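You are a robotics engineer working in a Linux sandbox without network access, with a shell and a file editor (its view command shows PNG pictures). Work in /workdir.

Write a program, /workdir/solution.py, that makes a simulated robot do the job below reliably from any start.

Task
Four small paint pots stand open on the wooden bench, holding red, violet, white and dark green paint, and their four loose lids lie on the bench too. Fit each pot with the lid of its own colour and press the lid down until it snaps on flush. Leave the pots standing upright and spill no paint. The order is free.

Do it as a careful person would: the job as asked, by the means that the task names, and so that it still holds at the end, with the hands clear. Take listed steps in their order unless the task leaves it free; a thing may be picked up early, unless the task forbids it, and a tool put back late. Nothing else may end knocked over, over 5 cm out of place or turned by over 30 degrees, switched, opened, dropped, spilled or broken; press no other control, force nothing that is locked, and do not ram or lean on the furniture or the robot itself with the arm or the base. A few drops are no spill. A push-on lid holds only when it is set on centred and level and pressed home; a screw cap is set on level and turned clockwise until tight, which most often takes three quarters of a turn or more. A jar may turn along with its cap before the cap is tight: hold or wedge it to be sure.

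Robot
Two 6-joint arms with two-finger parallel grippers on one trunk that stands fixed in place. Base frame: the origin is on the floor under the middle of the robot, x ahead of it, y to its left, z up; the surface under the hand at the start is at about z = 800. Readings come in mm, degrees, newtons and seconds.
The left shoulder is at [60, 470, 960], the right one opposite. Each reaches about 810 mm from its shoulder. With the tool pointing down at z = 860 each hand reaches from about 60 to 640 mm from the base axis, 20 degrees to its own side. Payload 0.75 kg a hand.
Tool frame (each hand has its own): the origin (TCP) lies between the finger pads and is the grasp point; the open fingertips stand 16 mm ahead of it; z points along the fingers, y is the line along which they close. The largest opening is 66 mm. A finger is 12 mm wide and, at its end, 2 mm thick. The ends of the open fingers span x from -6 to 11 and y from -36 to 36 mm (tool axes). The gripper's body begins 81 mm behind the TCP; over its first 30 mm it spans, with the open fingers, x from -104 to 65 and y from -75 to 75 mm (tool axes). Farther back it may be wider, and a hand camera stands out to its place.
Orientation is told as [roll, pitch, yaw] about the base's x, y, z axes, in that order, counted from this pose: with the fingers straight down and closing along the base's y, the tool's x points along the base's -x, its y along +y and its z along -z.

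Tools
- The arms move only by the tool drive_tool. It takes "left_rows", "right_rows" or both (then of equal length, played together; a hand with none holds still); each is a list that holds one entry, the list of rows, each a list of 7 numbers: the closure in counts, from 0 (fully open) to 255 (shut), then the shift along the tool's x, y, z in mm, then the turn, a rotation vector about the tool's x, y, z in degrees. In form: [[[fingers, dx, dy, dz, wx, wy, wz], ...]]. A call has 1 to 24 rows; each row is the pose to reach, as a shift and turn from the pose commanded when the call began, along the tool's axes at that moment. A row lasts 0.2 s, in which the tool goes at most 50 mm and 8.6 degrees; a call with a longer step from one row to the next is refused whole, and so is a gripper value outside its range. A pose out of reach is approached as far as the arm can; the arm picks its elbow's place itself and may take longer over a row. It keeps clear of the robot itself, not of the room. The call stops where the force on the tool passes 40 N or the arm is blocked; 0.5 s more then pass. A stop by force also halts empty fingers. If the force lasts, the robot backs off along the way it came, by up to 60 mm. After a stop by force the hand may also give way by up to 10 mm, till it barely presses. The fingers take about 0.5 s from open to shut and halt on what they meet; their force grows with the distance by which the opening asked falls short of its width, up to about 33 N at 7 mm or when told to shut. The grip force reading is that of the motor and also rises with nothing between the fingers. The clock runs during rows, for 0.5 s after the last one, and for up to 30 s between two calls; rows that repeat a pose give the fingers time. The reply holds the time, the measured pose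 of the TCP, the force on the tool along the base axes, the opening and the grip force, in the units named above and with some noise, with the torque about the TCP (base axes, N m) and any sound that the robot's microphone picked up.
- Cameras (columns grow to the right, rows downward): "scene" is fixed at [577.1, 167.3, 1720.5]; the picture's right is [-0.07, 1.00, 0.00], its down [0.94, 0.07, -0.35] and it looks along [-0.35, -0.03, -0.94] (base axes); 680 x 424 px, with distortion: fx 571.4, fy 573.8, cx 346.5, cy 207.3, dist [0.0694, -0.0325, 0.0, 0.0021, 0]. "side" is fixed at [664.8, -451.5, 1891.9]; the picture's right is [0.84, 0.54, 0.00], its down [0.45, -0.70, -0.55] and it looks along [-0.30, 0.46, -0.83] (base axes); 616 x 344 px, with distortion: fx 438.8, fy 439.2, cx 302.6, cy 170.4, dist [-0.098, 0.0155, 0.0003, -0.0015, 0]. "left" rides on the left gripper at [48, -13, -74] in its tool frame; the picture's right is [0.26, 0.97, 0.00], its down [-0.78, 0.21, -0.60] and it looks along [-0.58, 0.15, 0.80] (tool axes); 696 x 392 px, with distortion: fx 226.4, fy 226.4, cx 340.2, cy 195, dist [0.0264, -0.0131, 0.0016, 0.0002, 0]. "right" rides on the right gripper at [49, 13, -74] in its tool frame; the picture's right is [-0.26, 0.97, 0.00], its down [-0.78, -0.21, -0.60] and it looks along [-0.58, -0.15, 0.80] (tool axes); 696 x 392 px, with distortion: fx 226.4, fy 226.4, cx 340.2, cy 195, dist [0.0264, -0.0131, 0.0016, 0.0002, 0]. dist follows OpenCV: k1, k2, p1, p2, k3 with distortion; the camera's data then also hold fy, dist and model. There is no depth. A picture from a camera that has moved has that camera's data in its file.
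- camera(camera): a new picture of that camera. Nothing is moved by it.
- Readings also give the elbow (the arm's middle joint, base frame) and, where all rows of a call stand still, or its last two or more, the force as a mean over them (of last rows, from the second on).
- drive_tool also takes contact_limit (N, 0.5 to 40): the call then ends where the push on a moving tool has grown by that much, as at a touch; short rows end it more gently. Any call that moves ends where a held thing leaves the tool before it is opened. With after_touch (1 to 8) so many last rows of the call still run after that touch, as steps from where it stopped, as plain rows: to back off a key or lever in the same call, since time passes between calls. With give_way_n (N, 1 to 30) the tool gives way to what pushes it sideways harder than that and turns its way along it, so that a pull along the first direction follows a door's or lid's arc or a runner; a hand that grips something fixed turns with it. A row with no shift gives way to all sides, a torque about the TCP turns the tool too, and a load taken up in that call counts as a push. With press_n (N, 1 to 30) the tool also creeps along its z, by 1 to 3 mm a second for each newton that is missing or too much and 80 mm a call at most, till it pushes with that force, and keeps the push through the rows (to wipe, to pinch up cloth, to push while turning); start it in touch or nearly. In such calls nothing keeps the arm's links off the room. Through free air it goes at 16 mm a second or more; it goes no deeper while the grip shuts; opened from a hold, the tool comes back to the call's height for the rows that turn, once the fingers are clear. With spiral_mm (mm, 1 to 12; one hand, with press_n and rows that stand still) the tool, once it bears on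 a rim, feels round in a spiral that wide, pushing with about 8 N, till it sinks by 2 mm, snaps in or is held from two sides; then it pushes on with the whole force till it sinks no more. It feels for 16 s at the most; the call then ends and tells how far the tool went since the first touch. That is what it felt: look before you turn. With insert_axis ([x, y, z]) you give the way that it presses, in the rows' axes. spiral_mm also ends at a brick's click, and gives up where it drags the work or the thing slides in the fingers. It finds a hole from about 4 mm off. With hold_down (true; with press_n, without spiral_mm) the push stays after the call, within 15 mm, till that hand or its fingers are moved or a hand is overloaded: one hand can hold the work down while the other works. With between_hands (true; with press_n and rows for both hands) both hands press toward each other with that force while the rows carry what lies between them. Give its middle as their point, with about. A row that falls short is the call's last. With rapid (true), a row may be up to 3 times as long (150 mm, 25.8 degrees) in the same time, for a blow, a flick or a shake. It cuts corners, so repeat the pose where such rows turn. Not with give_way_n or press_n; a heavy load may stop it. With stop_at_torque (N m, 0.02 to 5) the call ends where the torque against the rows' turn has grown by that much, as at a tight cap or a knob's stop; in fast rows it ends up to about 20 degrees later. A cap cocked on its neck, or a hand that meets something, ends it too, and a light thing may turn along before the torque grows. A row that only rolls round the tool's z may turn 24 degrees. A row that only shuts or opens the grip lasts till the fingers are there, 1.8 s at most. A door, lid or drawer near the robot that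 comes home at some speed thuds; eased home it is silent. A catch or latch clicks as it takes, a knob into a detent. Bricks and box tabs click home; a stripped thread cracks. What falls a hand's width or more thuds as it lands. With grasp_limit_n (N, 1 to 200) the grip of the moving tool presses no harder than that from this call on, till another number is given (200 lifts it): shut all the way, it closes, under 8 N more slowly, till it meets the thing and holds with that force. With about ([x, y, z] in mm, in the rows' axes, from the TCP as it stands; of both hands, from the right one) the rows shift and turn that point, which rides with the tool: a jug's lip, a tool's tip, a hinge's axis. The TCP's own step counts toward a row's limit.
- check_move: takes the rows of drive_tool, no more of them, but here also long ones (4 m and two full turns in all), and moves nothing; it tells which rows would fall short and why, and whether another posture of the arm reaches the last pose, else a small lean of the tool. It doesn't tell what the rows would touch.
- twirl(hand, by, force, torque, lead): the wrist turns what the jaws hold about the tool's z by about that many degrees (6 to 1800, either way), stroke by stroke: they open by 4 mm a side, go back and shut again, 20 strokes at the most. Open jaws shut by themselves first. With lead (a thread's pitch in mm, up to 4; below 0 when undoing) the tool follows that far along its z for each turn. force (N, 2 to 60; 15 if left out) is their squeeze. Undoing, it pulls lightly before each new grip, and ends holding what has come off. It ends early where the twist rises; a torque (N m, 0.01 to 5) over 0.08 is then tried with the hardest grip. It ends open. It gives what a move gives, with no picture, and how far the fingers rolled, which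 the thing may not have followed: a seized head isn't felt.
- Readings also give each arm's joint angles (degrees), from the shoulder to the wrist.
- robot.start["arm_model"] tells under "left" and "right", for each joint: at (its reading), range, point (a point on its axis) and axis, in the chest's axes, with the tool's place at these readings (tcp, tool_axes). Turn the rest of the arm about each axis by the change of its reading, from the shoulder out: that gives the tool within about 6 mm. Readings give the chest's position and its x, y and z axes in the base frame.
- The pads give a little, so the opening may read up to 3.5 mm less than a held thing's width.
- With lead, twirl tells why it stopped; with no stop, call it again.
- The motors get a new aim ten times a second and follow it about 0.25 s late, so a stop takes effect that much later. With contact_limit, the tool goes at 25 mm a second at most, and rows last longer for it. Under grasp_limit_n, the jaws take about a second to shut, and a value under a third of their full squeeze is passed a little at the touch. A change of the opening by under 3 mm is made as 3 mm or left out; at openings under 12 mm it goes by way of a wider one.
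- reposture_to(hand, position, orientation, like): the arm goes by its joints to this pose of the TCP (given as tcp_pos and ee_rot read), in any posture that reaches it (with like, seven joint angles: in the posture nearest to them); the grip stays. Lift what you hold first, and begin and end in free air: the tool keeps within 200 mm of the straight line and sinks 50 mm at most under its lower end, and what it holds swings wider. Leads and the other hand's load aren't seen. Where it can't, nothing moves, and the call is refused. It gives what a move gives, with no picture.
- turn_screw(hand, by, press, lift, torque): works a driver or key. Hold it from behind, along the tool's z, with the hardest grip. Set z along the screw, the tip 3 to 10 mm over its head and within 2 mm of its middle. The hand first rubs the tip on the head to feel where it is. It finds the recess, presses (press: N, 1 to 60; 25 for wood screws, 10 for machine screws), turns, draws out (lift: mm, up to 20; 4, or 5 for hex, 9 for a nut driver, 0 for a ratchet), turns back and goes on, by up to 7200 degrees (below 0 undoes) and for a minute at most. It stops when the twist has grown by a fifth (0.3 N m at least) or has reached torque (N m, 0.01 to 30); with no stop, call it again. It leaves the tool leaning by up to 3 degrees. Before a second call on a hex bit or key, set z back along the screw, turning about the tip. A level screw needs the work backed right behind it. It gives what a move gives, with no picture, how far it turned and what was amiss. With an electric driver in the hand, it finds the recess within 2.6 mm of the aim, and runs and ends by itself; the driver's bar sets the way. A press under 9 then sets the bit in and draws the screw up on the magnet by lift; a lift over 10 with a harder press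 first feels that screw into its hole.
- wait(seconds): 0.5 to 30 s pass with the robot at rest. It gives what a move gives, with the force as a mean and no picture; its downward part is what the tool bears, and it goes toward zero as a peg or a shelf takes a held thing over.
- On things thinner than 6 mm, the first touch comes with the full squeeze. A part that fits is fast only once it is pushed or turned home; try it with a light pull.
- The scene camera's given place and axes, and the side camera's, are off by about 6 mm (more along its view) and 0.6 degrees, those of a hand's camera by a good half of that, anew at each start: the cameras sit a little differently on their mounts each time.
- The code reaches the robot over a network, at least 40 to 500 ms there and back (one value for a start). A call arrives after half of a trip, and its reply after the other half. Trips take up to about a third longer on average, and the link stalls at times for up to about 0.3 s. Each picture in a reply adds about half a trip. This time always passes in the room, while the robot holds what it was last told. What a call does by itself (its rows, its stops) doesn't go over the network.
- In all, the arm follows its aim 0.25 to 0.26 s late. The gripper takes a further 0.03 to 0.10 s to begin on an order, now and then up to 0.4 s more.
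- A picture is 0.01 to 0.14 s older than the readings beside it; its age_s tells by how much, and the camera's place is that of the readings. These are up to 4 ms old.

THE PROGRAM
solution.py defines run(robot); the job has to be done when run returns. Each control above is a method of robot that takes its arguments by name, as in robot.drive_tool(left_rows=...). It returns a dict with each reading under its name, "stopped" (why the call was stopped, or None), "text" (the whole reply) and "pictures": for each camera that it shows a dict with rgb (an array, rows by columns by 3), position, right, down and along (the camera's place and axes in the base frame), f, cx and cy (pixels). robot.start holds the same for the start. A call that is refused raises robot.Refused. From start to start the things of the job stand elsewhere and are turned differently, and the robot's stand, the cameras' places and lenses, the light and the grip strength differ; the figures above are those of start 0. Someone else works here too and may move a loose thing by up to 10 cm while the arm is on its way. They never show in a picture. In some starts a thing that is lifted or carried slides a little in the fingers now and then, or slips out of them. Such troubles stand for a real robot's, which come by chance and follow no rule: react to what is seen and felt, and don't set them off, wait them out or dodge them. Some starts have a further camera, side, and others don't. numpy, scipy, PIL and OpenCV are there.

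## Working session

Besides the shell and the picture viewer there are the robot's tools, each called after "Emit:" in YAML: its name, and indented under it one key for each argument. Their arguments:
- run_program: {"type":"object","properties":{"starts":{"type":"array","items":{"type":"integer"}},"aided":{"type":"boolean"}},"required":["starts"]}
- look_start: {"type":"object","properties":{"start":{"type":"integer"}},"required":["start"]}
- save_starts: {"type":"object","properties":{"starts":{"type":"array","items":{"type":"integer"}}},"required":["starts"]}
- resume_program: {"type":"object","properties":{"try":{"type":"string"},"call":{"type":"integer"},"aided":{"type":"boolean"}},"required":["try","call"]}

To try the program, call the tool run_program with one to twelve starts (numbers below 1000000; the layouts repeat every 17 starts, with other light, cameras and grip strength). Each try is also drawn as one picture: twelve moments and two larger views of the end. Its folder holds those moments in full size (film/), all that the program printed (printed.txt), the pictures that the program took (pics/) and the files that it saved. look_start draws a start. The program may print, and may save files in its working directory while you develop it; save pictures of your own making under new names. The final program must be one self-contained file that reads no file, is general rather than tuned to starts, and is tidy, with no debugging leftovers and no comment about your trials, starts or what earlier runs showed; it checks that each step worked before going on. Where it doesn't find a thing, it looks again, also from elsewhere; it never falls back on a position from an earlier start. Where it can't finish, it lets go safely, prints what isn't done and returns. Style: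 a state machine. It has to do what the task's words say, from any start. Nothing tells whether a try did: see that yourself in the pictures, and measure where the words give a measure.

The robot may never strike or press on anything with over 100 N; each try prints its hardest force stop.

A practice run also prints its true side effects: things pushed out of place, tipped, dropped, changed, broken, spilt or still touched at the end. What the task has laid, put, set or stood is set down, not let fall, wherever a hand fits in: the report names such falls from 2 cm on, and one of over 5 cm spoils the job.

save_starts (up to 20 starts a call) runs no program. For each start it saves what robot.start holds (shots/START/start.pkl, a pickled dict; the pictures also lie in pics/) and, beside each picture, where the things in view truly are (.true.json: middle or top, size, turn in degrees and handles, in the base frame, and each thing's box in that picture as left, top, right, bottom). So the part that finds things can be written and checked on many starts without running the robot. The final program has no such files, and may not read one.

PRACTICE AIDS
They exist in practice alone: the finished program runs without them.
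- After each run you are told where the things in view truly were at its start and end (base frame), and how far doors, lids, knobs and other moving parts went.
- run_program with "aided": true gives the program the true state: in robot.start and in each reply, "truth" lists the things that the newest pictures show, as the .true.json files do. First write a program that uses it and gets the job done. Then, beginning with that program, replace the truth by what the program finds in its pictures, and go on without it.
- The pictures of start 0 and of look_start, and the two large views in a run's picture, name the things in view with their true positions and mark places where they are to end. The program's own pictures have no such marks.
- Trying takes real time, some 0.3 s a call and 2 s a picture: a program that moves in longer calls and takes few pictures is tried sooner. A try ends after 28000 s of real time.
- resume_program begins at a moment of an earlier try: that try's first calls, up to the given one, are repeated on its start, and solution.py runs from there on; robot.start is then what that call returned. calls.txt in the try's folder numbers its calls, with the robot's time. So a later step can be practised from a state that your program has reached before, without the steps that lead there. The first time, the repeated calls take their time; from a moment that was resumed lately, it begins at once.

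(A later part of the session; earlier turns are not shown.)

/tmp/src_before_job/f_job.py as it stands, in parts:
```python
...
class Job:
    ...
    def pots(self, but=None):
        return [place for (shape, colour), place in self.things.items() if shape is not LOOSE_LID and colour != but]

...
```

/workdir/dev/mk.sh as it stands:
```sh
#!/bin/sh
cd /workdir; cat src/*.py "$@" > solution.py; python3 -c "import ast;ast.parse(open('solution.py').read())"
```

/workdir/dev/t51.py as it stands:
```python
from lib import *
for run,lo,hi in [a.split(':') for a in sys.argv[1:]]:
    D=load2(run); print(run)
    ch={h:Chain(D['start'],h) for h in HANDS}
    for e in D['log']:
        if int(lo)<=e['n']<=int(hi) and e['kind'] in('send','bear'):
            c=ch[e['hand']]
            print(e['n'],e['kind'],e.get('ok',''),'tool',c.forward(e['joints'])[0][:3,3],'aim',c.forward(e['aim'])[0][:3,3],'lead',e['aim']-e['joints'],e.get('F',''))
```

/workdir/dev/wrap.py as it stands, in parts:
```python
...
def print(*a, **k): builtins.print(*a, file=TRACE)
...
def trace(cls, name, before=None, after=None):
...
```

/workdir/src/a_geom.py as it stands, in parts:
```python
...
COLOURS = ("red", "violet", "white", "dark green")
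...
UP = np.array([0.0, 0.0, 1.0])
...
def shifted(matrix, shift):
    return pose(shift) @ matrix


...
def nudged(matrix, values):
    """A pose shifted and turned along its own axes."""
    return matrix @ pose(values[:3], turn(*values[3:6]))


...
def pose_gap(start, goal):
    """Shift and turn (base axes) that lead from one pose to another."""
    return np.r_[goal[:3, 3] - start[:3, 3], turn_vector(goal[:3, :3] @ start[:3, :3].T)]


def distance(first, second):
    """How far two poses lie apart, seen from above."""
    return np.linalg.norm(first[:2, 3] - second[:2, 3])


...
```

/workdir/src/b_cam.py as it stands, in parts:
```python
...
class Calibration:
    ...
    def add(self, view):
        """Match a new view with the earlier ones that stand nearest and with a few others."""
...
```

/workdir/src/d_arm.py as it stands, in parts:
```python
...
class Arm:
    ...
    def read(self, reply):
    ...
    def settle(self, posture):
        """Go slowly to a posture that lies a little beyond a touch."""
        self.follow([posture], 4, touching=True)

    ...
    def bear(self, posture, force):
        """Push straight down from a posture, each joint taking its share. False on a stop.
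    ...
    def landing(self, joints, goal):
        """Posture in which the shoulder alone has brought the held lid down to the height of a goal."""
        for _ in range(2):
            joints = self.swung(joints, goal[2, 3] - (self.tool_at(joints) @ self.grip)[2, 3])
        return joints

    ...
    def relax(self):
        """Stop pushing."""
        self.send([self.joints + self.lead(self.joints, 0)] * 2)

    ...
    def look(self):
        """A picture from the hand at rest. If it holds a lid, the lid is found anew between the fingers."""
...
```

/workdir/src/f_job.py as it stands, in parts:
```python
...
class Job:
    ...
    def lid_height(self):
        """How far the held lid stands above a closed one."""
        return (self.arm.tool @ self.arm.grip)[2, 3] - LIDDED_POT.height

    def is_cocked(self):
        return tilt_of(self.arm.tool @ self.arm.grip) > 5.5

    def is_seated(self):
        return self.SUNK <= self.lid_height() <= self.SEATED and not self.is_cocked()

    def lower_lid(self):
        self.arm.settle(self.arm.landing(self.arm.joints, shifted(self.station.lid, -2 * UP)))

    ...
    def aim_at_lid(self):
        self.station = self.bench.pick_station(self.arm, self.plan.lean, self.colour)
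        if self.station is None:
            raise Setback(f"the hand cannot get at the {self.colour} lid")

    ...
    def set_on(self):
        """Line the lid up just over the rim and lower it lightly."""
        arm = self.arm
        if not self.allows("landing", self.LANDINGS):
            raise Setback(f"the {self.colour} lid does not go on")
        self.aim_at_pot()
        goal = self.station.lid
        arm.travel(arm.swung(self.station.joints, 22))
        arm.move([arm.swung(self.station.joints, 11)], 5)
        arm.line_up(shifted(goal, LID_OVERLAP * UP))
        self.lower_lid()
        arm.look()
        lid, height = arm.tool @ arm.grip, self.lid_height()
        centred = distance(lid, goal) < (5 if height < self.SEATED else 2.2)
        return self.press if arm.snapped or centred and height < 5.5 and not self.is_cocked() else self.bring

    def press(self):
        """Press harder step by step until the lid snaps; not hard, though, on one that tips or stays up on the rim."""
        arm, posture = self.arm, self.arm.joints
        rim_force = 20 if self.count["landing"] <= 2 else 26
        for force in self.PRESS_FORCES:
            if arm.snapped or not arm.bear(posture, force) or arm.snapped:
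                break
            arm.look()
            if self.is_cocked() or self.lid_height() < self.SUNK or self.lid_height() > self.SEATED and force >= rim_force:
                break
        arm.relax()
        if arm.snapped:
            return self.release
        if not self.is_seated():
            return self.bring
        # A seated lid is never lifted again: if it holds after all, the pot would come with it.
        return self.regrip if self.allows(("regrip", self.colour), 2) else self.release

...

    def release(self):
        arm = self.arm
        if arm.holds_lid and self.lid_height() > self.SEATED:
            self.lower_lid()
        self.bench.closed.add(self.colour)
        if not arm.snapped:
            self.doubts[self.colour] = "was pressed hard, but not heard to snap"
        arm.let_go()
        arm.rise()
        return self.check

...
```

```bash
cd /workdir/dev; python3 t51.py 027_start102:196:226 027_start104:158:180 027_start104:236:262 | grep -v bear | cut -c1-140; sed -n 55,75p ../runs/027_start104/trace.txt | cut -c1-200
```

```text
027_start102
196 send True tool [372.9 147.6 815.8] aim [375.72 144.7  822.56] lead [ 0.02 -0.69 -0.3  -0.08 -0.11  0.07] 
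199 send True tool [372.8 148.2 899.9] aim [375.14 145.51 909.99] lead [-0.04 -1.04 -0.32  0.18 -0.21 -0.18] 
200 send True tool [428.  397.2 899.5] aim [432.24 396.71 910.02] lead [-0.06 -1.17 -0.61  0.02  0.14 -0.03] 
203 send True tool [418.6 382.  898.4] aim [421.56 382.1  908.18] lead [-0.16 -1.26 -0.35  0.12  0.15 -0.23] 
205 send True tool [418.7 381.9 898.6] aim [418.7 382.1 898.5] lead [-0.03  0.01  0.01 -0.   -0.01 -0.13] 
206 send True tool [ 389.8  231.4 1038.5] aim [ 387.79  232.24 1040.42] lead [-0.17 -0.51  0.31  0.5   0.08 -0.14] 
209 send True tool [417.9 259.4 984.8] aim [418.15 261.89 990.19] lead [-0.53 -0.86  0.15  0.46 -0.02 -0.86] 
212 send True tool [388.2 180.9 963. ] aim [389.12 181.65 970.17] lead [-0.36 -0.87 -0.09  0.46  0.05 -0.38] 
215 send True tool [447.6 141.5 992.4] aim [ 448.74  142.19 1003.28] lead [-0.32 -1.   -0.41  0.49  0.1  -0.32] 
218 send True tool [479.2  81.3 963.8] aim [479.16  81.34 975.65] lead [-0.24 -1.29  0.21  0.83 -0.34 -0.34] 
222 send True tool [ 381.4 -225.1 1030.7] aim [ 383.27 -223.27 1042.03] lead [-0.04 -0.79 -1.07  0.17  0.1   0.06] 
225 send True tool [ 414.9 -252.9  982.7] aim [ 415.68 -252.89  992.39] lead [-0.07 -1.16 -0.24  0.02 -0.05  0.34] 
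027_start104
160 send True tool [449.6 -79.2 875.9] aim [450.07 -79.72 871.24] lead [-0.03  0.41  0.14 -0.12 -0.34  0.2 ] 
163 send False tool [449.1 -79.4 876.1] aim [449.1 -79.4 876.1] lead [0. 0. 0. 0. 0. 0.] 
164 send True tool [449.6 -79.  877.9] aim [451.63 -76.37 893.83] lead [ 0.02 -1.59 -0.1   0.07 -0.23  0.01] 
165 send True tool [451.4 -77.  914. ] aim [451.65 -76.47 917.8 ] lead [-0.01 -0.54  0.27  0.09 -0.36 -0.05] 
166 send True tool [444.5 -56.6 917.2] aim [444.76 -56.98 916.54] lead [-0.07 -0.14  0.39  0.08 -0.36 -0.06] 
169 send True tool [454.7 -76.1 911.8] aim [454.5  -75.94 916.5 ] lead [ 0.03 -0.71  0.41 -0.02 -0.33 -0.04] 
170 send True tool [455.3 -76.4 904.8] aim [454.31 -76.07 906.47] lead [ 0.04 -0.22  0.08  0.16  0.1   0.15] 
171 send True tool [452.7 -77.7 890.2] aim [453.37 -77.01 894.13] lead [ 0.04 -0.32 -0.15 -0.11  0.02  0.17] 
172 send True tool [452.5 -78.7 887.8] aim [452.83 -77.56 892.57] lead [-0.02 -0.39 -0.19  0.22  0.08 -0.07] 
173 send True tool [451.4 -79.  887.6] aim [452.82 -77.55 892.56] lead [ 0.01 -0.39 -0.21 -0.02 -0.19 -0.07] 
174 send True tool [452.1 -78.7 885.3] aim [452.75 -77.62 891.7 ] lead [ 0.01 -0.67  0.02  0.06 -0.13 -0.01] 
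175 send True tool [452.6 -79.1 885.5] aim [453.05 -77.46 894.44] lead [ 0.01 -0.76 -0.29  0.21  0.21 -0.04] 
176 send True tool [452.  -78.7 885.8] aim [452.99 -77.37 894.63] lead [-0.01 -0.84 -0.12  0.1  -0.02  0.01] 
179 send True tool [451.1 -79.9 876.1] aim [451.77 -78.53 878.65] lead [ 0.02 -0.17 -0.16  0.1  -0.13 -0.08] 
027_start104
238 send True tool [ 427.4 -252.9  900.5] aim [ 426.45 -253.35  902.33] lead [ 0.21 -0.36  0.16 -0.49  0.14  0.63] 
239 send True tool [ 423.3 -232.9  899.9] aim [ 424.12 -232.51  903.12] lead [ 0.07 -0.28 -0.22 -0.19  0.18 -0.06] 
243 send True tool [ 428.8 -252.2  901.4] aim [ 428.7 -252.3  901.3] lead [ 0.01  0.07 -0.08 -0.03  0.16  0.02] 
244 send True tool [ 384.8 -227.8 1030.1] aim [ 381.93 -227.29 1033.9 ] lead [ 0.2  -0.67  0.18  0.2   0.14  0.18] 
247 send True tool [ 412.8 -256.7  983.6] aim [ 411.94 -257.09  984.14] lead [ 0.13 -0.17  0.14 -0.23  0.07  0.13] 
250 send True tool [ 381.4 -176.9  959.1] aim [ 381.41 -176.98  963.97] lead [-0.07 -0.52 -0.17  0.14  0.24  0.11] 
253 send True tool [ 440.8 -137.6  988.6] aim [ 440.93 -137.33  994.57] lead [-0.08 -0.71  0.07  0.23 -0.29 -0.02] 
256 send True tool [472.5 -77.5 958.6] aim [471.11 -77.45 965.1 ] lead [-0.   -0.93  0.49  0.36 -0.35 -0.24] 
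260 send True tool [ 378.2  237.7 1034.2] aim [ 378.1   236.81 1041.24] lead [-0.   -0.88 -0.19  0.23 -0.27  0.55] 
    bear 8 F[4.8 3.5 9.7] moved [ 0.01  0.3  -0.3 ] dq [ 0.    0.15 -0.22  0.05  0.16 -0.11]
    look 156 lid-goal [ 1.29  1.06  5.07 -0.12 -0.21 -0.03] grip [ 0.  -0.3  1.8  1.4 -0.6 -0.2] w52.8 [0.59, 0.59] 
    bear 14 F[12.8 10.6 14.9] moved [ 0.31  0.41 -0.3 ] dq [ 0.01  0.14 -0.21  0.    0.06 -0.1 ]
    look 159 lid-goal [ 1.54  1.18  5.09  0.06 -0.34 -0.02] grip [ 0.1 -0.3  1.7  1.3 -0.7 -0.2] w52.8 [0.58, 0.58] 
    bear 20 F[ 2.4  2.9 13.6] moved [-1.9  -0.31 -0.7 ] dq [ 0.06  0.06  0.01  0.17  0.4  -0.18]
    look 162 lid-goal [-0.62  0.66  4.57 -1.21 -0.07 -0.01] grip [ 0.2 -0.3  1.6  1.5  0.3 -0.3] w52.8 [0.59, 0.59] 
      STOP 163 stopped in row 5 (right hand): the force on the tool passed its limit at 40 N (the readings are from after the stop); the commanded pose is now the measured one
    bear 26 F[1.4 1.6 2.3] moved [-2.41 -0.51 -0.51] dq [ 0.07 -0.2   0.47  0.21  0.08 -0.17]
[164] bring white right (0, 0.5, '') 
    look 168 lid-goal [-5.52 23.81 46.03  0.82 -1.38  0.08] grip [ 0.2 -0.3  1.6  1.6  0.8 -0.2] w52.8 [0.58, 0.58] 
    measure [449.   -83.81 860.19] gap [-0.3  -0.15  0.06 -0.   -0.   -1.  ]
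[168] set_on white right (0, 0.5, '') c0.1 q[ 45.  45.  57.   0.  77. -60.]
    look 178 lid-goal [ 1.85  1.66 14.72  0.99 -1.1   0.05] grip [ 0.3 -0.3  1.5  1.6  0.8 -0.2] w52.8 [0.57, 0.57] 
    line_up 7 calls [ 0.62  0.44  0.    0.17 -0.28  0.05] gap 11.1
    bear 0 F[-4.3 -4.1 -1.6] moved [0.86 0.45 6.55] dq [-0.   -0.69  0.01 -0.08  0.02  0.09]
    look 181 lid-goal [ 0.97  0.09  4.73  0.18 -0.68 -0.06] grip [ 0.2 -0.3  1.6  1.3  0.8 -0.3] w52.8 [0.59, 0.59] 
[181] press white right (0, 0.5, '') 
    bear 8 F[-10.9 -11.8   1.8] moved [-0.3 -0.3 -0.4] dq [ 0.01  0.03  0.01 -0.04  0.09  0.02]
    look 184 lid-goal [ 0.87 -0.1   4.24  0.12 -0.78 -0.1 ] grip [ 0.3 -0.3  1.5  1.1  0.9 -0.3] w52.8 [0.58, 0.58] 
    bear 14 F[ -9.4 -11.    5.1] moved [-0.39 -0.2  -0.49] dq [ 0.02  0.24 -0.35 -0.03  0.47  0.02]
    look 187 lid-goal [ 0.73  0.06  4.18 -0.03 -0.76 -0.13] grip [ 0.3 -0.3  1.5  1.   0.9 -0.3] w52.8 [0.58, 0.58] 
```

```bash
cd /workdir/dev; python3 t51.py 026_start64:212:232 026_start74:168:190 025_start61:88:112 | grep -v bear | cut -c1-140
```

```text
026_start64
212 send True tool [524.2 224.6 873.4] aim [524.07 224.8  870.38] lead [-0.05  0.51 -0.33  0.09  0.3  -0.04] 
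215 send True tool [524.2 224.5 873.4] aim [522.93 225.4  867.01] lead [-0.03  0.51  0.35  0.01 -0.28  0.01] 
218 send False tool [524.6 224.4 871.6] aim [524.6 224.4 871.6] lead [0. 0. 0. 0. 0. 0.] 
219 send True tool [524.5 224.3 871.9] aim [528.4  222.78 887.06] lead [-0.06 -1.41 -0.43  0.03 -0.03 -0.04] 
220 send True tool [524.9 224.2 872.6] aim [528.4  222.78 887.06] lead [-0.04 -1.38 -0.34 -0.   -0.05 -0.  ] 
221 send True tool [528.1 222.9 911.4] aim [528.01 222.95 913.62] lead [-0.01 -0.23 -0.02  0.04  0.11 -0.04] 
224 send True tool [511.6 131.6 950.7] aim [510.95 129.66 956.53] lead [ 0.09 -0.45 -0.29  0.33  0.12  0.21] 
227 send True tool [531.2  40.4 920.9] aim [531.21  39.28 929.19] lead [-0.04 -0.83  0.09  0.35 -0.25 -0.04] 
230 send True tool [530.9 105.9 920.1] aim [531.   104.04 926.61] lead [ 0.1  -0.39 -0.44  0.11  0.18  0.09] 
026_start74
170 send True tool [480.6 -20.1 879.2] aim [480.05 -22.42 870.58] lead [-0.07  0.53  0.52 -0.15 -0.32 -0.1 ] 
173 send False tool [479.8 -21.4 875.2] aim [479.8 -21.4 875.2] lead [0. 0. 0. 0. 0. 0.] 
174 send True tool [481.  -20.4 878.2] aim [482.77 -18.67 896.16] lead [ 0.02 -1.75  0.2  -0.05 -0.35 -0.01] 
175 send True tool [482.  -19.7 879.4] aim [482.77 -18.67 896.16] lead [ 0.04 -1.75  0.35 -0.06 -0.19 -0.  ] 
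176 send True tool [484.3 -17.8 921.6] aim [484.3  -17.69 923.2 ] lead [ 0.04 -0.21  0.13 -0.09 -0.15  0.16] 
181 send True tool [512.8 114.1 908.7] aim [516.48 113.28 930.31] lead [-0.14 -1.38 -1.43 -0.03  0.77  0.08] 
184 send True tool [423.1  74.1 911.9] aim [426.64  72.9  928.61] lead [-0.17 -1.4  -0.66 -0.03  0.17 -0.08] 
187 send True tool [468.4  73.5 912.4] aim [471.8  73.4 930.4] lead [-0.19 -1.67 -0.25 -0.09 -0.13 -0.11] 
190 send True tool [414.4 150.3 911.5] aim [418.18 148.93 926.98] lead [-0.18 -1.5  -0.61 -0.06  0.05  0.12] 
025_start61
89 send True tool [419.9  96.6 900.8] aim [421.72  93.66 916.26] lead [ 0.06 -1.43 -0.43  0.06  0.02 -0.05] 
90 send True tool [472.8 324.9 902.3] aim [475.56 322.71 913.24] lead [ 0.06 -1.19 -0.37  0.23 -0.06  0.04] 
94 send True tool [471.1 334.1 901.9] aim [471.2 334.1 901.8] lead [-0.    0.02 -0.02  0.   -0.01 -0.  ] 
95 send True tool [ 380.7  224.6 1038.7] aim [ 381.67  225.28 1041.19] lead [-0.31 -0.21 -0.19  0.31  0.01 -0.38] 
98 send True tool [414.4 254.4 989.2] aim [413.84 255.   990.73] lead [-0.07 -0.31  0.13  0.07  0.02 -0.2 ] 
101 send True tool [383.  175.1 968.3] aim [383.37 174.34 970.64] lead [-0.05 -0.4   0.14  0.22 -0.41 -0.28] 
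104 send True tool [442.6 135.6 997.4] aim [ 441.69  135.3  1003.14] lead [-0.15 -0.85  0.3   0.64 -0.41 -0.09] 
107 send True tool [472.7  75.8 967.4] aim [472.48  75.67 976.74] lead [-0.17 -1.    0.14  0.69 -0.24 -0.35] 
111 send True tool [ 381.9 -239.5 1029.3] aim [ 381.01 -238.42 1039.03] lead [ 0.33 -1.27 -0.18 -0.25 -0.25  0.08] 
```

```bash
cd /workdir; sed -n '28,56p;75,150p' runs/027_start104/trace.txt | cut -c1-170
```

```text
    look 110 lid-goal [ 1.08  1.52  4.08 -0.92 -0.11 -0.02] grip [-0.  -0.2  1.3  0.4 -1.8 -0.1] w52.8 [0.6, 0.6] 
    bear 20 F[-13.7 -13.6   6.9] moved [ 0.1 -0.1 -0.6] dq [-0.01  0.03  0.07 -0.   -0.09 -0.01]
    look 113 lid-goal [ 0.97  1.48  4.14 -0.81  0.02 -0.04] grip [ 0.  -0.3  1.4  0.7 -1.8 -0.1] w52.8 [0.6, 0.6] 
[114] bring white right (0, 0.5, '') 
    look 118 lid-goal [-5.71 20.2  27.74 -0.23 -0.01 -0.12] grip [-0.  -0.2  1.5  0.7 -1.7 -0.2] w52.8 [0.6, 0.6] 
    measure [449.36 -83.66 860.19] gap [ 0.06 -0.    0.06 -0.   -0.   -0.18]
[118] set_on white right (0, 0.5, '') c0.3 q[ 46.  46.  54.  -2.  80. -59.]
    look 127 lid-goal [ 1.49  1.27 13.15  0.95 -0.85 -0.2 ] grip [ 0.  -0.3  1.5  0.8 -1.8 -0.2] w52.8 [0.59, 0.59] 
    line_up 6 calls [ 0.43  0.2   0.    0.24 -0.15 -0.2 ] gap 9.5
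    bear 0 F[-11.3  -9.7  -0.7] moved [1.3  1.53 6.48] dq [ 0.01 -0.5  -0.33  0.02  0.06  0.02]
    look 130 lid-goal [ 0.87  1.19  4.26 -0.36 -0.48 -0.24] grip [ 0.1 -0.3  1.4  0.8 -1.  -0.2] w52.8 [0.59, 0.59] 
[130] press white right (0, 0.5, '') 
    bear 8 F[-2.6 -3.5  7.1] moved [-0.41 -0.11 -0.1 ] dq [ 0.04 -0.17  0.34 -0.05 -0.25  0.06]
    look 133 lid-goal [ 0.52  1.05  4.28 -0.43 -0.64 -0.29] grip [ 0.1 -0.3  1.4  0.7 -1.  -0.3] w52.8 [0.59, 0.59] 
    bear 14 F[-11.4 -12.8   5.6] moved [-0.5 -0.2 -0.2] dq [ 0.05 -0.08  0.18 -0.09 -0.05  0.07]
    look 136 lid-goal [ 0.49  0.9   4.25 -0.58 -0.46 -0.27] grip [ 0.1 -0.3  1.4  0.8 -1.  -0.2] w52.8 [0.59, 0.59] 
    bear 20 F[-8.5 -8.6  9.9] moved [-0.82 -0.61 -0.41] dq [ 0.05 -0.41  0.84 -0.11 -0.6   0.18]
    look 139 lid-goal [ 0.48  0.68  4.29 -0.89 -0.23 -0.41] grip [ 0.1 -0.3  1.7  1.3 -0.6 -0.3] w52.8 [0.59, 0.59] 
[140] bring white right (0, 0.5, '') 
    look 144 lid-goal [-8.94 21.8  29.16  0.16  0.11  0.13] grip [ 0.1 -0.3  1.7  1.5 -0.8 -0.2] w52.8 [0.59, 0.59] 
    measure [448.85 -83.9  860.24] gap [-0.45 -0.25  0.11 -0.   -0.    0.11]
[144] set_on white right (0, 0.5, '') c0.1 q[ 45.  45.  56.  -1.  78. -60.]
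    look 150 lid-goal [ 1.06  0.45  8.47  0.28 -0.38  0.01] grip [ 0.1 -0.3  1.7  1.5 -0.8 -0.1] w52.8 [0.58, 0.58] 
    line_up 3 calls [ 0.5  -0.11  0.   -0.08 -0.02  0.01] gap 4.9
    bear 0 F[-7.7 -7.6  1.7] moved [1.55 1.26 7.29] dq [-0.02 -0.51 -0.45 -0.02  0.24 -0.02]
    look 153 lid-goal [ 1.35  0.8   5.24 -0.02 -0.21 -0.04] grip [ 0.1 -0.3  1.7  1.5 -0.7 -0.2] w52.8 [0.59, 0.59] 
[153] press white right (0, 0.5, '') 
    bear 8 F[4.8 3.5 9.7] moved [ 0.01  0.3  -0.3 ] dq [ 0.    0.15 -0.22  0.05  0.16 -0.11]
    look 156 lid-goal [ 1.29  1.06  5.07 -0.12 -0.21 -0.03] grip [ 0.  -0.3  1.8  1.4 -0.6 -0.2] w52.8 [0.59, 0.59] 
    look 187 lid-goal [ 0.73  0.06  4.18 -0.03 -0.76 -0.13] grip [ 0.3 -0.3  1.5  1.   0.9 -0.3] w52.8 [0.58, 0.58] 
       heard: snap
    bear 20 F[-15.3 -15.5   3. ] moved [-1.4  -1.2  -5.29] dq [-0.    0.4   0.28  0.04 -0.01 -0.02]
[189] release white right (0, 0.5, '') 
[191] check white right (0, 0.5, '') 
    look 193  w65.8 [] 
    recognise [0.77, 0.36, 0.25, 0.17] [ 0.06 -0.93  0.59 -1.1  -0.49 -0.94]
The white lid sits flush on its pot.
[193] choose white right (0, 0.5, '') 
[193] find_pot dark green right (0, 0.5, '') 
    measure [ 420.91 -258.21  859.3 ] gap [-0.09  0.79 -0.3  -0.   -0.   -3.25]
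[202] find_lid dark green right (0, 0.5, '') 
[208] grasp dark green right (0, 0.5, '') c0.4 q[ 55.  49.  60.   0.  71. -31.]
    look 212  w65.8 [] 
    measure [368.83 -22.02 807.02] gap [-0.17 -0.02  0.02 -0.06 -0.04 -0.2 ]
      share 0.88
    bear 0 F[-1.8 -2.4 -0.2] moved [2.28 0.61 3.55] dq [-0.04 -0.05 -0.62 -0.34  0.45  0.29]
    look 217 lid-goal [ 2.51  0.39 -0.25  0.24  0.13  0.17] grip [-1.  -0.5  0.9  0.4 -0.4  0.1] w52.8 [0.83, 0.83] 
[218] bring dark green right (0, 0.5, '') 
    look 221 lid-goal [ 2.05 22.05 30.85  0.48 -0.2  -0.13] grip [-1.  -0.4  0.9  0.4 -0.4  0.1] w52.8 [0.81, 0.81] 
    measure [ 420.86 -258.12  859.32] gap [-0.05  0.09  0.02 -0.   -0.    0.02]
[221] set_on dark green right (0, 0.5, '') c0.0 q[ 31.  21.  99.  -0.  60. -52.]
    line_up 10 calls [ 0.07  0.75  0.    0.71 -0.03  0.09] gap 9.8
    bear 0 F[-4.2 -2.   2.8] moved [0.67 1.59 6.  ] dq [-0.04 -0.75 -0.1   0.44  0.1  -0.35]
    look 237 lid-goal [ 0.89  2.89  3.55  0.9  -0.02  0.05] grip [-0.9 -0.5  0.7  0.3 -0.5 -0. ] w52.8 [0.65, 0.65] 
[237] bring dark green right (0, 0.5, '') 
    look 241 lid-goal [ 0.79 20.55 27.2   2.19  0.03 -1.59] grip [-1.1 -0.4  0.6  0.4 -2.4 -1.5] w52.8 [0.8, 0.8] 
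    measure [ 421.34 -257.96  859.36] gap [ 0.43  0.25  0.06 -0.   -0.   -0.01]
[241] set_on dark green right (0, 0.5, '') c0.0 q[ 31.  20.  99.  -0.  61. -52.]
      STOP 242 stopped in row 20 (right hand): the held thing left the tool; the commanded pose is now the measured one
set_on: the lid has slipped out of the fingers
[242] recover dark green right (0, 0.5, '') 
[243] choose dark green right (0, 0.5, '') 
[243] search dark green right (0, 0.5, '') 
     seen pot3/vio[452, 73]0.86 lid10/whi[449, -85]0.64 pot3/red[471, 327]0.69 lid3/vio[372, 217]0.87 lid3/red[370, 97]0.67 lid10/dar[424, -251]0.85 lid10/whi[449, -85]0.
     pots {'red': [471, 327], 'vio': [452, 73], 'whi': [449, -85], 'dar': [420, -258]} lids {'red': [370, 97, 807], 'vio': [372, 217, 807], 'dar': [424, -251, 863]}
[274] choose dark green left (0, 0.5, '') 
[275] find_lid dark green right (8, 0.5, '') 
[281] grasp dark green right (8, 0.5, '') c0.9 q[ 28.  19. 101.   9.  56. -63.]
    look 285  w65.8 [] 
    recognise [0.37, 0.8, 0.36, 0.41] [ 1.03  0.77  0.45 -5.46  4.28 -1.52]
    reach right 2 calls [ 0.15 -0.06 -1.15  0.09 -0.03 -0.31] [ 29.  23.  95.   5.  64. -57.]
    look 291 lid-goal [ 2.74  0.37  1.11 -5.72  4.13 -2.45] grip [-0.8 -1.   2.  -0.   0.4 -0.7] w52.8 [0.73, 0.73] 
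[292] bring dark green right (8, 0.5, '') 
[292] find_pot dark green right (8, 0.5, '') 
    measure [ 422.67 -258.59  859.15] gap [ 0.67  0.41 -0.45 -0.    0.    2.86]
[301] set_on dark green right (8, 0.5, '') c0.0 q[ 33.  17. 105.  -6.  51.  42.]
    look 307 lid-goal [ 0.45  0.37  6.05 -0.61 -4.15 -1.18] grip [-1.5 -1.1 -2.1 -0.5 -0.8 -2.4] w52.8 [0.39, 0.59] 
    line_up 3 calls [ 0.01  0.08  0.   -0.79 -3.87 -1.18] gap 2.5
    bear 0 F[-3.1 -1.   5.5] moved [1.31 0.77 5.28] dq [-0.   -0.69 -0.03 -0.04 -0.09  0.07]
    look 310 lid-goal [ 0.5   0.51  2.83 -1.11 -6.05 -1.23] grip [-1.6 -1.1 -2.1 -0.7 -2.9 -2.4] w52.8 [0.58, 0.58] 
[310] bring dark green right (8, 0.5, '') 
    look 314 lid-goal [16.15 -0.12 27.75  1.68  4.32 -0.24] grip [-2.1 -0.9 -1.8  0.6  1.3 -2.6] w52.8 [0.61, 0.62] 
    measure [ 423.15 -258.47  859.11] gap [ 0.48  0.11 -0.04  0.   -0.   -0.8 ]
[314] set_on dark green right (8, 0.5, '') c0.0 q[ 31.  18. 102.  -2.  55.  38.]
    look 322 lid-goal [ 1.29  0.87 11.62 -0.76 -3.89 -0.16] grip [-1.9 -1.  -1.9 -0.5 -1.6 -2.6] w52.8 [0.56, 0.58] 
    line_up 5 calls [-0.11 -0.04  0.   -1.36 -2.98 -0.14] gap 8.0
    bear 0 F[-0.3  0.2  3.3] moved [0.86 0.31 3.2 ] dq [-0.01 -0.44  0.02 -0.07 -0.1  -0.  ]
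    look 325 lid-goal [-0.04 -0.42  0.82 -1.59 -1.59 -0.37] grip [-2.  -1.  -2.  -0.6 -0.4 -2.8] w52.8 [0.58, 0.58] 
[325] press dark green right (8, 0.5, '') 
    bear 8 F[-1.5  1.1  8.3] moved [-0.  -0.2 -0.4] dq [-0.02  0.02  0.06 -0.   -0.08 -0.01]
    look 328 lid-goal [ 0.01 -0.69  0.45 -1.81 -2.13 -0.51] grip [-2.  -1.  -2.  -0.8 -0.9 -2.9] w52.8 [0.57, 0.57] 
    bear 14 F[ 0.9 -0.1 10.2] moved [-0.1 -0.2 -0.6] dq [-0.04  0.07  0.01  0.07 -0.    0.02]
    look 331 lid-goal [-0.57 -0.64  0.38 -1.81 -2.4  -0.61] grip [-2.1 -1.  -1.9 -0.8 -1.3 -3. ] w52.8 [0.57, 0.57] 
       heard: snap
    bear 20 F[-2.4 -2.   6.7] moved [-1.41 -0.8  -1.61] dq [-0.08 -0.05  0.42  0.23 -0.28 -0.09]
[333] release dark green right (8, 0.5, '') 
[335] check dark green right (8, 0.5, '') 
    look 337  w65.8 [] 
    recognise [0.43, 0.68, 0.39, 0.39] [-1.63 -1.   -0.87 -0.96 -5.22 -0.52]
    recognise [0.42, 0.85, 0.37, 0.44] [-2.28 -0.23  0.19  0.88 -0.55 -0.71]
The dark green lid sits flush on its pot.
[340] choose dark green right (8, 0.5, '') 
[341] find_pot violet left (8, 0.4, '') 
    measure [454.    72.82 859.58] gap [ 0.   -0.18 -0.02 -0.    0.   -1.67]
[350] find_lid violet left (8, 0.4, '') 
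```

```bash
cd /workdir; python3 - <<'E'
import re
p='src/f_job.py'; s=open(p).read()
old=s[s.index("    def press(self):"):s.index("        if arm.snapped:\n            return self.release\n        if not self.is_seated():")]
new='''    def press(self):
        """Press harder step by step until the lid snaps; not hard, though, on one that tips or stays up on the rim."""
        arm, posture = self.arm, self.arm.joints
        rim_force = 20 if self.count["landing"] <= 2 else 26
        stopped = False
        for force in self.PRESS_FORCES:
            if not arm.snapped and not arm.bear(posture, force):
                stopped = True
            if arm.snapped:
                break
            arm.look()
            height = self.lid_height()
            if self.is_cocked() or height < self.SUNK or height > self.SEATED and (force >= rim_force or stopped):
                break
        if not stopped:  # after a force stop the robot eases off by itself
            arm.relax()
'''
s=s.replace(old,new)
s=s.replace('''    def lower_lid(self):
        self.arm.settle(self.arm.landing(self.arm.joints, shifted(self.station.lid, -2 * UP)))''','''    def lower_lid(self, depth):
        self.arm.settle(self.arm.landing(self.arm.joints, shifted(self.station.lid, -depth * UP)))''')
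s=s.replace('''        self.lower_lid()
        arm.look()
        lid, height''','''        self.lower_lid(2)
        arm.look()
        lid, height''')
s=s.replace('''    def release(self):
        arm = self.arm
        if arm.holds_lid and self.lid_height() > self.SEATED:
            self.lower_lid()
''','''    def release(self):
        """Let go of the lid once the closed pot, which a force stop may have lifted, stands on the bench."""
        arm = self.arm
        for depth in (2, 7, 12):
            if arm.holds_lid and self.lid_height() > self.SEATED:
                self.lower_lid(depth)
''')
open(p,'w').write(s)
E
sh dev/mk.sh dev/wrap.py
for f in runs/02[4-7]*/trace.txt; do awk -v f=$f '/\] grasp /{c=$3; if(!(c in seen)){seen[c]=1; want=1}} want&&/measure \[/{gsub(/\[/," "); x=$2; if(x<358||x>382) print f,c,$0; want=0}' $f; done; grep -l "been moved" runs/*/trace.txt runs/*/printed.txt
```

```text
runs/025_start50/trace.txt violet     measure  357.92 262.21 806.86] gap  -0.08  0.21 -0.14  0.01  0.   -0.96]
runs/025_start50/trace.txt red     measure  356.31 142.37 806.84] gap  -0.69  0.37 -0.16 -0.06  0.12 -0.79]
runs/025_start50/trace.txt dark     measure  354.65  22.21 807.3 ] gap  -0.35  0.21  0.3  -0.02 -0.03 -1.15]
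runs/025_start54/trace.txt dark     measure  351.77 -60.84 805.89] gap  -0.23  0.16 -1.11 -0.16 -0.02  0.98]
runs/025_start54/trace.txt white     measure   354.07 -180.64  806.41] gap   0.07  0.36 -0.59 -0.17 -0.05  1.14]
runs/025_start58/trace.txt red     measure  418.07 148.47 806.55] gap   1.07 -0.53 -0.45 -0.04  0.03 -1.42]
runs/025_start58/trace.txt violet     measure  419.   267.74 807.07] gap   0.   -0.26  0.07  0.   -0.02 -0.43]
runs/025_start58/trace.txt dark     measure  417.49  28.38 806.34] gap  -0.51  0.38 -0.66  0.02 -0.05 -0.53]
runs/025_start58/trace.txt white     measure  426.92 -98.39 807.57] gap  -1.08 -0.39  0.57  0.   -0.07 -0.91]
runs/025_start61/trace.txt red     measure  416.07 102.93 807.69] gap   0.07 -0.07  0.69 -0.11  0.03  0.26]
runs/025_start61/trace.txt violet     measure  414.36 223.06 807.87] gap  -0.64  0.06  0.87 -0.01 -0.02  0.23]
runs/025_start61/trace.txt dark     measure  416.07 -14.29 807.2 ] gap   0.07 -0.29  0.2   0.03  0.02  0.11]
runs/025_start61/trace.txt white     measure   417.67 -133.35  807.13] gap  -0.33 -0.35  0.13  0.02 -0.04  0.36]
runs/026_start64/trace.txt dark     measure  416.73  32.56 807.28] gap  -0.27 -0.44  0.28 -0.09  0.    0.23]
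runs/026_start64/trace.txt red     measure  417.09 152.58 806.02] gap   1.09 -0.42 -0.98  0.05  0.07  0.21]
runs/026_start64/trace.txt violet     measure  416.15 272.4  806.17] gap   1.15  1.4  -0.83  0.    0.    0.18]
runs/026_start64/trace.txt white     measure  417.75 -87.54 805.54] gap  -0.25  0.46 -1.46  0.08 -0.03 -0.15]
runs/026_start75/trace.txt red     measure  423.25 143.67 806.49] gap   0.25 -0.33 -0.51 -0.03  0.02 -1.53]
runs/026_start75/trace.txt violet     measure  423.95 263.08 806.93] gap  -0.05  0.08 -0.07  0.02 -0.01 -0.27]
runs/026_start75/trace.txt dark     measure  422.96  23.77 806.49] gap  -0.04 -0.23 -0.51 -0.05 -0.06 -0.4 ]
runs/026_start75/trace.txt white     measure  419.89 -95.8  807.27] gap  -0.11  0.2   0.27  0.01 -0.09 -0.9 ]
runs/025_start54/trace.txt
runs/025_start54/printed.txt
```

```bash
cd /workdir; cat > dev/stale.py <<'E'


# ======== development: stale beliefs, as if things had been moved after they were seen
RNG = np.random.default_rng(int(time.time()))
def elsewhere(j, place, lo=25):
    others = [p for p in [*j.bench.pots.values(), *j.bench.lids.values()] if distance(p, place) > 10]
    for _ in range(500):
        a, r = RNG.uniform(0, 2 * np.pi), RNG.uniform(lo, 100)
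        new = nudged(shifted(place, [r * np.cos(a), r * np.sin(a), 0]), [0, 0, 0, 0, 0, RNG.uniform(-30, 30)])
        if all(distance(new, p) > 75 for p in others) and 310 < new[0, 3] < 500: break
    else: new = place
    print('   STALE by', pose_gap(place, new)); return new
def after_prepare(j, r, m):
    a, b = RNG.choice(4, 2)
    j.bench.pots[COLOURS[a]] = elsewhere(j, j.bench.pots[COLOURS[a]]); j.bench.lids[COLOURS[b]] = elsewhere(j, j.bench.lids[COLOURS[b]])
trace(Job, 'prepare', after=after_prepare)
DONE = set()
def before_bring(j):
    if j.pot is not None and ('bring', j.colour) not in DONE and len(j.bench.closed) in (0, 2):
        DONE.add(('bring', j.colour)); j.pot = j.bench.pots[j.colour] = elsewhere(j, j.pot, 8)
trace(Job, 'bring', before=before_bring)
def before_grasp(j):
    if ('grasp', j.colour) not in DONE and len(j.bench.closed) == 1:
        DONE.add(('grasp', j.colour)); j.bench.lids[j.colour] = elsewhere(j, j.bench.lids[j.colour], 8); j.aim_at_lid()
trace(Job, 'grasp', before=before_grasp)
def before_set(j):
    if ('set', j.colour) not in DONE and len(j.bench.closed) == 3:
        DONE.add(('set', j.colour)); j.pot = j.bench.pots[j.colour] = elsewhere(j, j.pot, 8)
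trace(Job, 'set_on', before=before_set)
E
sh dev/mk.sh dev/wrap.py dev/stale.py
```

```text
(no output)
```

Emit:
run_program:
  starts: [2,4,5,6,7,52,69]
  aided: true

```text
start 2: the program ran to its end; ended at 4553 s after 2358 calls; force stops 16, the hardest at 40 N; side effects: pot/cap was dropped, not set down; pot/cap was dropped, not set down; picture: runs/028_start2/film.png
truly, at the start (base frame, mm): red paint pot middle [466.0, 331.0, 830.0], turned 89.0 degrees; violet paint pot middle [453.0, 77.0, 830.0], turned -90.0 degrees; white paint pot middle [451.0, -81.0, 830.0], turned 18.0 degrees; dark green paint pot middle [423.0, -256.0, 830.0], turned -3.0 degrees; violet pot lid middle [370.0, 220.0, 804.0], turned -90.0 degrees; white pot lid middle [370.0, -140.0, 804.0], turned -90.0 degrees; red pot lid middle [370.0, 100.0, 804.0], turned -90.0 degrees; dark green pot lid middle [370.0, -20.0, 804.0], turned -90.0 degrees; fine brush middle [490.0, 34.0, 803.0], turned 85.0 degrees; agate burnisher middle [518.0, -260.0, 806.0], turned 90.0 degrees; gessoed panel middle [615.0, 215.0, 809.0], turned -91.0 degrees; varnish brush middle [547.0, -273.0, 806.0], turned 90.0 degrees; gilded panel middle [615.0, 75.0, 809.0], turned -89.0 degrees; bole brush middle [575.0, -270.0, 805.0], turned 90.0 degrees; bare lime panel middle [615.0, 355.0, 809.0], turned -88.0 degrees; finished olive panel middle [615.0, -65.0, 809.0], turned -92.0 degrees
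truly, at the end (base frame, mm): red paint pot middle [466.0, 331.0, 830.0], turned 90.0 degrees; violet paint pot middle [453.0, 77.0, 830.0], turned -90.0 degrees; white paint pot middle [438.0, -95.0, 830.0], turned 19.0 degrees; dark green paint pot middle [414.0, -253.0, 830.0], turned -6.0 degrees; dark green pot lid middle [414.0, -253.0, 860.0], turned -95.0 degrees; red pot lid middle [466.0, 331.0, 860.0], turned -91.0 degrees; agate burnisher middle [521.0, -261.0, 806.0], turned 86.0 degrees; sanding block middle [570.0, -440.0, 815.0], turned 0.0 degrees; water mister trigger middle [575.0, -654.0, 980.0], turned to -0.0 degrees (shut 0.0, open 20.0); sponge middle [570.0, -520.0, 816.0]; varnish brush middle [547.0, -273.0, 806.0], turned 90.0 degrees; white pot lid middle [438.0, -95.0, 860.0], turned 110.0 degrees; bole brush middle [575.0, -270.0, 805.0], turned 90.0 degrees; violet pot lid middle [453.0, 77.0, 860.0], turned -1.0 degrees; bare lime panel middle [615.0, 355.0, 809.0], turned -88.0 degrees; teaspoon middle [565.0, -585.0, 807.0], turned 0.0 degrees
truly, parts that move: water mister trigger turns from 0 (shut) to 20 (open) degrees: -0 at the start, -0 to -0 on the way, -0 at the end; light box power button slides from 0 (shut) to 2 (open) mm: -0 at the start, -0 to -0 on the way, -0 at the end
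4 flush; bring: the lid has slipped out of the fingers; grasp: the fingers did not close on the white lid; set_on: the white lid does not go on; set_on: the white lid does not go on; set_on: the white lid does not go on; set_on: the white lid does not go on; set_on: the white lid does not go on; set_on: the white lid does not go on; set_on: the white lid does not go on; find_pot: the lid has slipped out of the fingers; find_pot: the violet pot is not where it was seen; grasp: the red lid is not where it was seen; find_pot: the lid has slipped out of the fingers

start 4: the program ran to its end; ended at 1308 s after 702 calls; force stops 0; side effects: none; picture: runs/028_start4/film.png
truly, at the start (base frame, mm): red paint pot middle [376.0, 308.0, 830.0], turned 64.0 degrees; violet paint pot middle [481.0, 185.0, 830.0], turned 45.0 degrees; white paint pot middle [443.0, 59.0, 830.0], turned 122.0 degrees; dark green paint pot middle [425.0, -259.0, 830.0], turned 4.0 degrees; violet pot lid middle [370.0, 220.0, 804.0], turned -90.0 degrees; fine brush middle [470.0, 240.0, 803.0], turned -147.0 degrees; red pot lid middle [370.0, 100.0, 804.0], turned -90.0 degrees; dark green pot lid middle [370.0, -20.0, 804.0], turned -90.0 degrees; white pot lid middle [370.0, -140.0, 804.0], turned -90.0 degrees; gessoed panel middle [615.0, 215.0, 809.0], turned -91.0 degrees; bare lime panel middle [615.0, 355.0, 809.0], turned -88.0 degrees; gilded panel middle [615.0, 75.0, 809.0], turned -89.0 degrees; gilding drawer middle [469.0, 107.0, 670.0], slid to 0.0 (shut 0.0, open 340.0); agate burnisher middle [518.0, -260.0, 806.0], turned 90.0 degrees; brush drawer middle [469.0, 462.0, 670.0], slid to 0.0 (shut 0.0, open 340.0); finished olive panel middle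 [615.0, -65.0, 809.0], turned -92.0 degrees
truly, at the end (base frame, mm): red paint pot middle [375.0, 308.0, 830.0], turned 64.0 degrees; violet paint pot middle [481.0, 185.0, 830.0], turned 45.0 degrees; white paint pot middle [442.0, 62.0, 830.0], turned 123.0 degrees; dark green paint pot middle [422.0, -260.0, 830.0], turned 4.0 degrees; red pot lid middle [375.0, 308.0, 860.0], turned -116.0 degrees; dark green pot lid middle [422.0, -260.0, 860.0], turned -176.0 degrees; fine brush middle [470.0, 240.0, 803.0], turned -147.0 degrees; violet pot lid middle [481.0, 185.0, 860.0], turned 135.0 degrees; agate burnisher middle [518.0, -260.0, 806.0], turned 90.0 degrees; sanding block middle [570.0, -440.0, 815.0], turned 0.0 degrees; water mister trigger middle [575.0, -654.0, 980.0], turned to -0.0 degrees (shut 0.0, open 20.0); sponge middle [570.0, -520.0, 816.0]; varnish brush middle [547.0, -273.0, 806.0], turned 90.0 degrees; bole brush middle [575.0, -270.0, 805.0], turned 90.0 degrees; bare lime panel middle [615.0, 355.0, 809.0], turned -88.0 degrees; brush drawer middle [469.0, 462.0, 670.0], slid to 0.0 (shut 0.0, open 340.0)
truly, parts that move: gilding drawer slides from 0 (shut) to 340 (open) mm: 0 at the start, 0 to 0 on the way, 0 at the end; brush drawer slides from 0 (shut) to 340 (open) mm: 0 at the start, 0 to 0 on the way, 0 at the end; water mister trigger turns from 0 (shut) to 20 (open) degrees: -0 at the start, -0 to -0 on the way, -0 at the end; light box power button slides from 0 (shut) to 2 (open) mm: -0 at the start, -0 to -0 on the way, -0 at the end; card drawer slides from 0 (shut) to 340 (open) mm: 0 at the start, 0 to 0 on the way, 0 at the end
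3 flush; find_pot: the dark green pot has been moved; grasp: the white lid is not where it was seen; grasp: the red lid is not where it was seen; set_on: the lid has slipped out of the fingers; find_pot: the lid has slipped out of the fingers; Not done: the white pot is not closed.

start 5: the program ran to its end; ended at 1304 s after 643 calls; force stops 0; side effects: none; picture: runs/028_start5/film.png
truly, at the start (base frame, mm): red paint pot middle [369.0, 249.0, 830.0], turned -28.0 degrees; violet paint pot middle [454.0, 80.0, 830.0], turned 135.0 degrees; white paint pot middle [461.0, -91.0, 830.0], turned 76.0 degrees; dark green paint pot middle [442.0, -185.0, 830.0], turned 171.0 degrees; violet pot lid middle [370.0, 170.0, 804.0], turned -90.0 degrees; fine brush middle [390.0, 89.0, 803.0], turned -45.0 degrees; red pot lid middle [370.0, 50.0, 804.0], turned -90.0 degrees; dark green pot lid middle [370.0, -70.0, 804.0], turned -90.0 degrees; white pot lid middle [370.0, -190.0, 804.0], turned -90.0 degrees; gessoed panel middle [615.0, 165.0, 809.0], turned -91.0 degrees; gilded panel middle [615.0, 25.0, 809.0], turned -89.0 degrees; gilding drawer middle [469.0, 57.0, 670.0], slid to 0.0 (shut 0.0, open 340.0); bare lime panel middle [615.0, 305.0, 809.0], turned -88.0 degrees; agate burnisher middle [518.0, -310.0, 806.0], turned 90.0 degrees; finished olive panel middle [615.0, -115.0, 809.0], turned -92.0 degrees; varnish brush middle [547.0, -323.0, 806.0], turned 90.0 degrees
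truly, at the end (base frame, mm): red paint pot middle [368.0, 250.0, 830.0], turned -28.0 degrees; violet paint pot middle [453.0, 82.0, 830.0], turned 135.0 degrees; white paint pot middle [460.0, -92.0, 830.0], turned 76.0 degrees; dark green paint pot middle [442.0, -185.0, 830.0], turned 171.0 degrees; red pot lid middle [368.0, 250.0, 860.0], turned -118.0 degrees; dark green pot lid middle [442.0, -185.0, 860.0], turned -100.0 degrees; agate burnisher middle [518.0, -310.0, 806.0], turned 90.0 degrees; varnish brush middle [547.0, -323.0, 806.0], turned 90.0 degrees; sanding block middle [570.0, -490.0, 815.0], turned 0.0 degrees; bole brush middle [575.0, -320.0, 805.0], turned 90.0 degrees; sponge middle [570.0, -570.0, 816.0]; white pot lid middle [460.0, -92.0, 860.0], turned -104.0 degrees; drying rack middle [630.0, 520.0, 850.0], turned -90.0 degrees; violet pot lid middle [453.0, 82.0, 860.0], turned -46.0 degrees; fine brush middle [390.0, 89.0, 803.0], turned -44.0 degrees; water mister trigger middle [575.0, -704.0, 980.0], turned to -0.0 degrees (shut 0.0, open 20.0)
truly, parts that move: gilding drawer slides from 0 (shut) to 340 (open) mm: 0 at the start, 0 to 0 on the way, 0 at the end; brush drawer slides from 0 (shut) to 340 (open) mm: 0 at the start, 0 to 0 on the way, 0 at the end; water mister trigger turns from 0 (shut) to 20 (open) degrees: -0 at the start, -0 to -0 on the way, -0 at the end; light box power button slides from 0 (shut) to 2 (open) mm: -0 at the start, -0 to -0 on the way, -0 at the end; card drawer slides from 0 (shut) to 340 (open) mm: 0 at the start, 0 to 0 on the way, 0 at the end
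4 flush; find_pot: the dark green pot has been moved; find_pot: the red pot is not where it was seen; bring: the lid has slipped out of the fingers; find_pot: the lid has slipped out of the fingers

start 6: the program ran to its end; ended at 736 s after 364 calls; force stops 0; side effects: none; picture: runs/028_start6/film.png
truly, at the start (base frame, mm): red paint pot middle [466.0, 250.0, 830.0], turned -172.0 degrees; violet paint pot middle [467.0, 94.0, 830.0], turned -2.0 degrees; white paint pot middle [482.0, -12.0, 830.0], turned 148.0 degrees; dark green paint pot middle [453.0, -145.0, 830.0], turned -123.0 degrees; dark green pot lid middle [370.0, -70.0, 804.0], turned -90.0 degrees; white pot lid middle [370.0, -190.0, 804.0], turned -90.0 degrees; red pot lid middle [370.0, 50.0, 804.0], turned -90.0 degrees; agate burnisher middle [518.0, -310.0, 806.0], turned 90.0 degrees; finished olive panel middle [615.0, -115.0, 809.0], turned -92.0 degrees; varnish brush middle [547.0, -323.0, 806.0], turned 90.0 degrees; violet pot lid middle [370.0, 170.0, 804.0], turned -90.0 degrees; fine brush middle [517.0, 130.0, 817.0], turned 170.0 degrees; bole brush middle [575.0, -320.0, 805.0], turned 90.0 degrees; gilded panel middle [615.0, 25.0, 809.0], turned -89.0 degrees; flat gesso brush middle [625.0, -320.0, 808.0], turned 90.0 degrees; drying rack middle [630.0, 520.0, 850.0], turned -90.0 degrees
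truly, at the end (base frame, mm): red paint pot middle [465.0, 251.0, 830.0], turned -171.0 degrees; violet paint pot middle [465.0, 94.0, 830.0], turned -3.0 degrees; white paint pot middle [482.0, -11.0, 830.0], turned 148.0 degrees; dark green paint pot middle [452.0, -146.0, 830.0], turned -123.0 degrees; red pot lid middle [465.0, 251.0, 860.0], turned -80.0 degrees; agate burnisher middle [518.0, -310.0, 806.0], turned 90.0 degrees; dark green pot lid middle [452.0, -146.0, 860.0], turned -122.0 degrees; varnish brush middle [547.0, -323.0, 806.0], turned 90.0 degrees; sanding block middle [570.0, -490.0, 815.0], turned 0.0 degrees; bole brush middle [575.0, -320.0, 805.0], turned 90.0 degrees; sponge middle [570.0, -570.0, 816.0]; water mister trigger middle [575.0, -704.0, 980.0], turned to -0.0 degrees (shut 0.0, open 20.0); violet pot lid middle [465.0, 94.0, 860.0], turned -1.0 degrees; drying rack middle [630.0, 520.0, 850.0], turned -90.0 degrees
truly, parts that move: light box power button slides from 0 (shut) to 2 (open) mm: -0 at the start, -0 to -0 on the way, -0 at the end; water mister trigger turns from 0 (shut) to 20 (open) degrees: -0 at the start, -0 to -0 on the way, -0 at the end
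4 flush; find_pot: the dark green pot has been moved; find_lid: the violet lid has been moved

start 7: the program ran to its end; ended at 925 s after 439 calls; force stops 0; side effects: none; picture: runs/028_start7/film.png
truly, at the start (base frame, mm): red paint pot middle [412.0, 343.0, 830.0], turned -63.0 degrees; violet paint pot middle [490.0, 149.0, 830.0], turned 89.0 degrees; white paint pot middle [518.0, 74.0, 830.0], turned 113.0 degrees; dark green paint pot middle [524.0, -12.0, 830.0], turned -141.0 degrees; white pot lid middle [420.0, -90.0, 804.0], turned -90.0 degrees; dark green pot lid middle [420.0, 30.0, 804.0], turned -90.0 degrees; red pot lid middle [419.0, 150.0, 804.0], turned -91.0 degrees; violet pot lid middle [420.0, 270.0, 804.0], turned -90.0 degrees; agate burnisher middle [568.0, -210.0, 806.0], turned 90.0 degrees; fine brush middle [454.0, 189.0, 803.0], turned -96.0 degrees; varnish brush middle [597.0, -223.0, 806.0], turned 90.0 degrees; finished olive panel middle [665.0, -15.0, 809.0], turned -92.0 degrees; bole brush middle [625.0, -220.0, 805.0], turned 90.0 degrees; flat gesso brush middle [675.0, -220.0, 808.0], turned 90.0 degrees; gilded panel middle [665.0, 125.0, 809.0], turned -89.0 degrees; gilding drawer middle [519.0, 157.0, 670.0], slid to 0.0 (shut 0.0, open 340.0)
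truly, at the end (base frame, mm): red paint pot middle [410.0, 343.0, 830.0], turned -63.0 degrees; violet paint pot middle [490.0, 149.0, 830.0], turned 89.0 degrees; white paint pot middle [518.0, 75.0, 830.0], turned 115.0 degrees; dark green paint pot middle [521.0, -10.0, 830.0], turned -141.0 degrees; red pot lid middle [410.0, 343.0, 860.0], turned -152.0 degrees; fine brush middle [453.0, 189.0, 803.0], turned -95.0 degrees; violet pot lid middle [490.0, 149.0, 860.0], turned 89.0 degrees; water mister trigger middle [625.0, -604.0, 980.0], turned to -0.0 degrees (shut 0.0, open 20.0); sanding block middle [620.0, -390.0, 815.0], turned 0.0 degrees; sponge middle [620.0, -470.0, 816.0]
truly, parts that move: gilding drawer slides from 0 (shut) to 340 (open) mm: 0 at the start, 0 to 0 on the way, 0 at the end; water mister trigger turns from 0 (shut) to 20 (open) degrees: -0 at the start, -0 to -0 on the way, -0 at the end; light box power button slides from 0 (shut) to 2 (open) mm: -0 at the start, -0 to -0 on the way, -0 at the end; card drawer slides from 0 (shut) to 340 (open) mm: 0 at the start, 0 to 0 on the way, 0 at the end
4 flush; find_pot: the lid has slipped out of the fingers

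start 52: the simulator could not run this start; take another

start 69: the simulator could not run this start; take another
```

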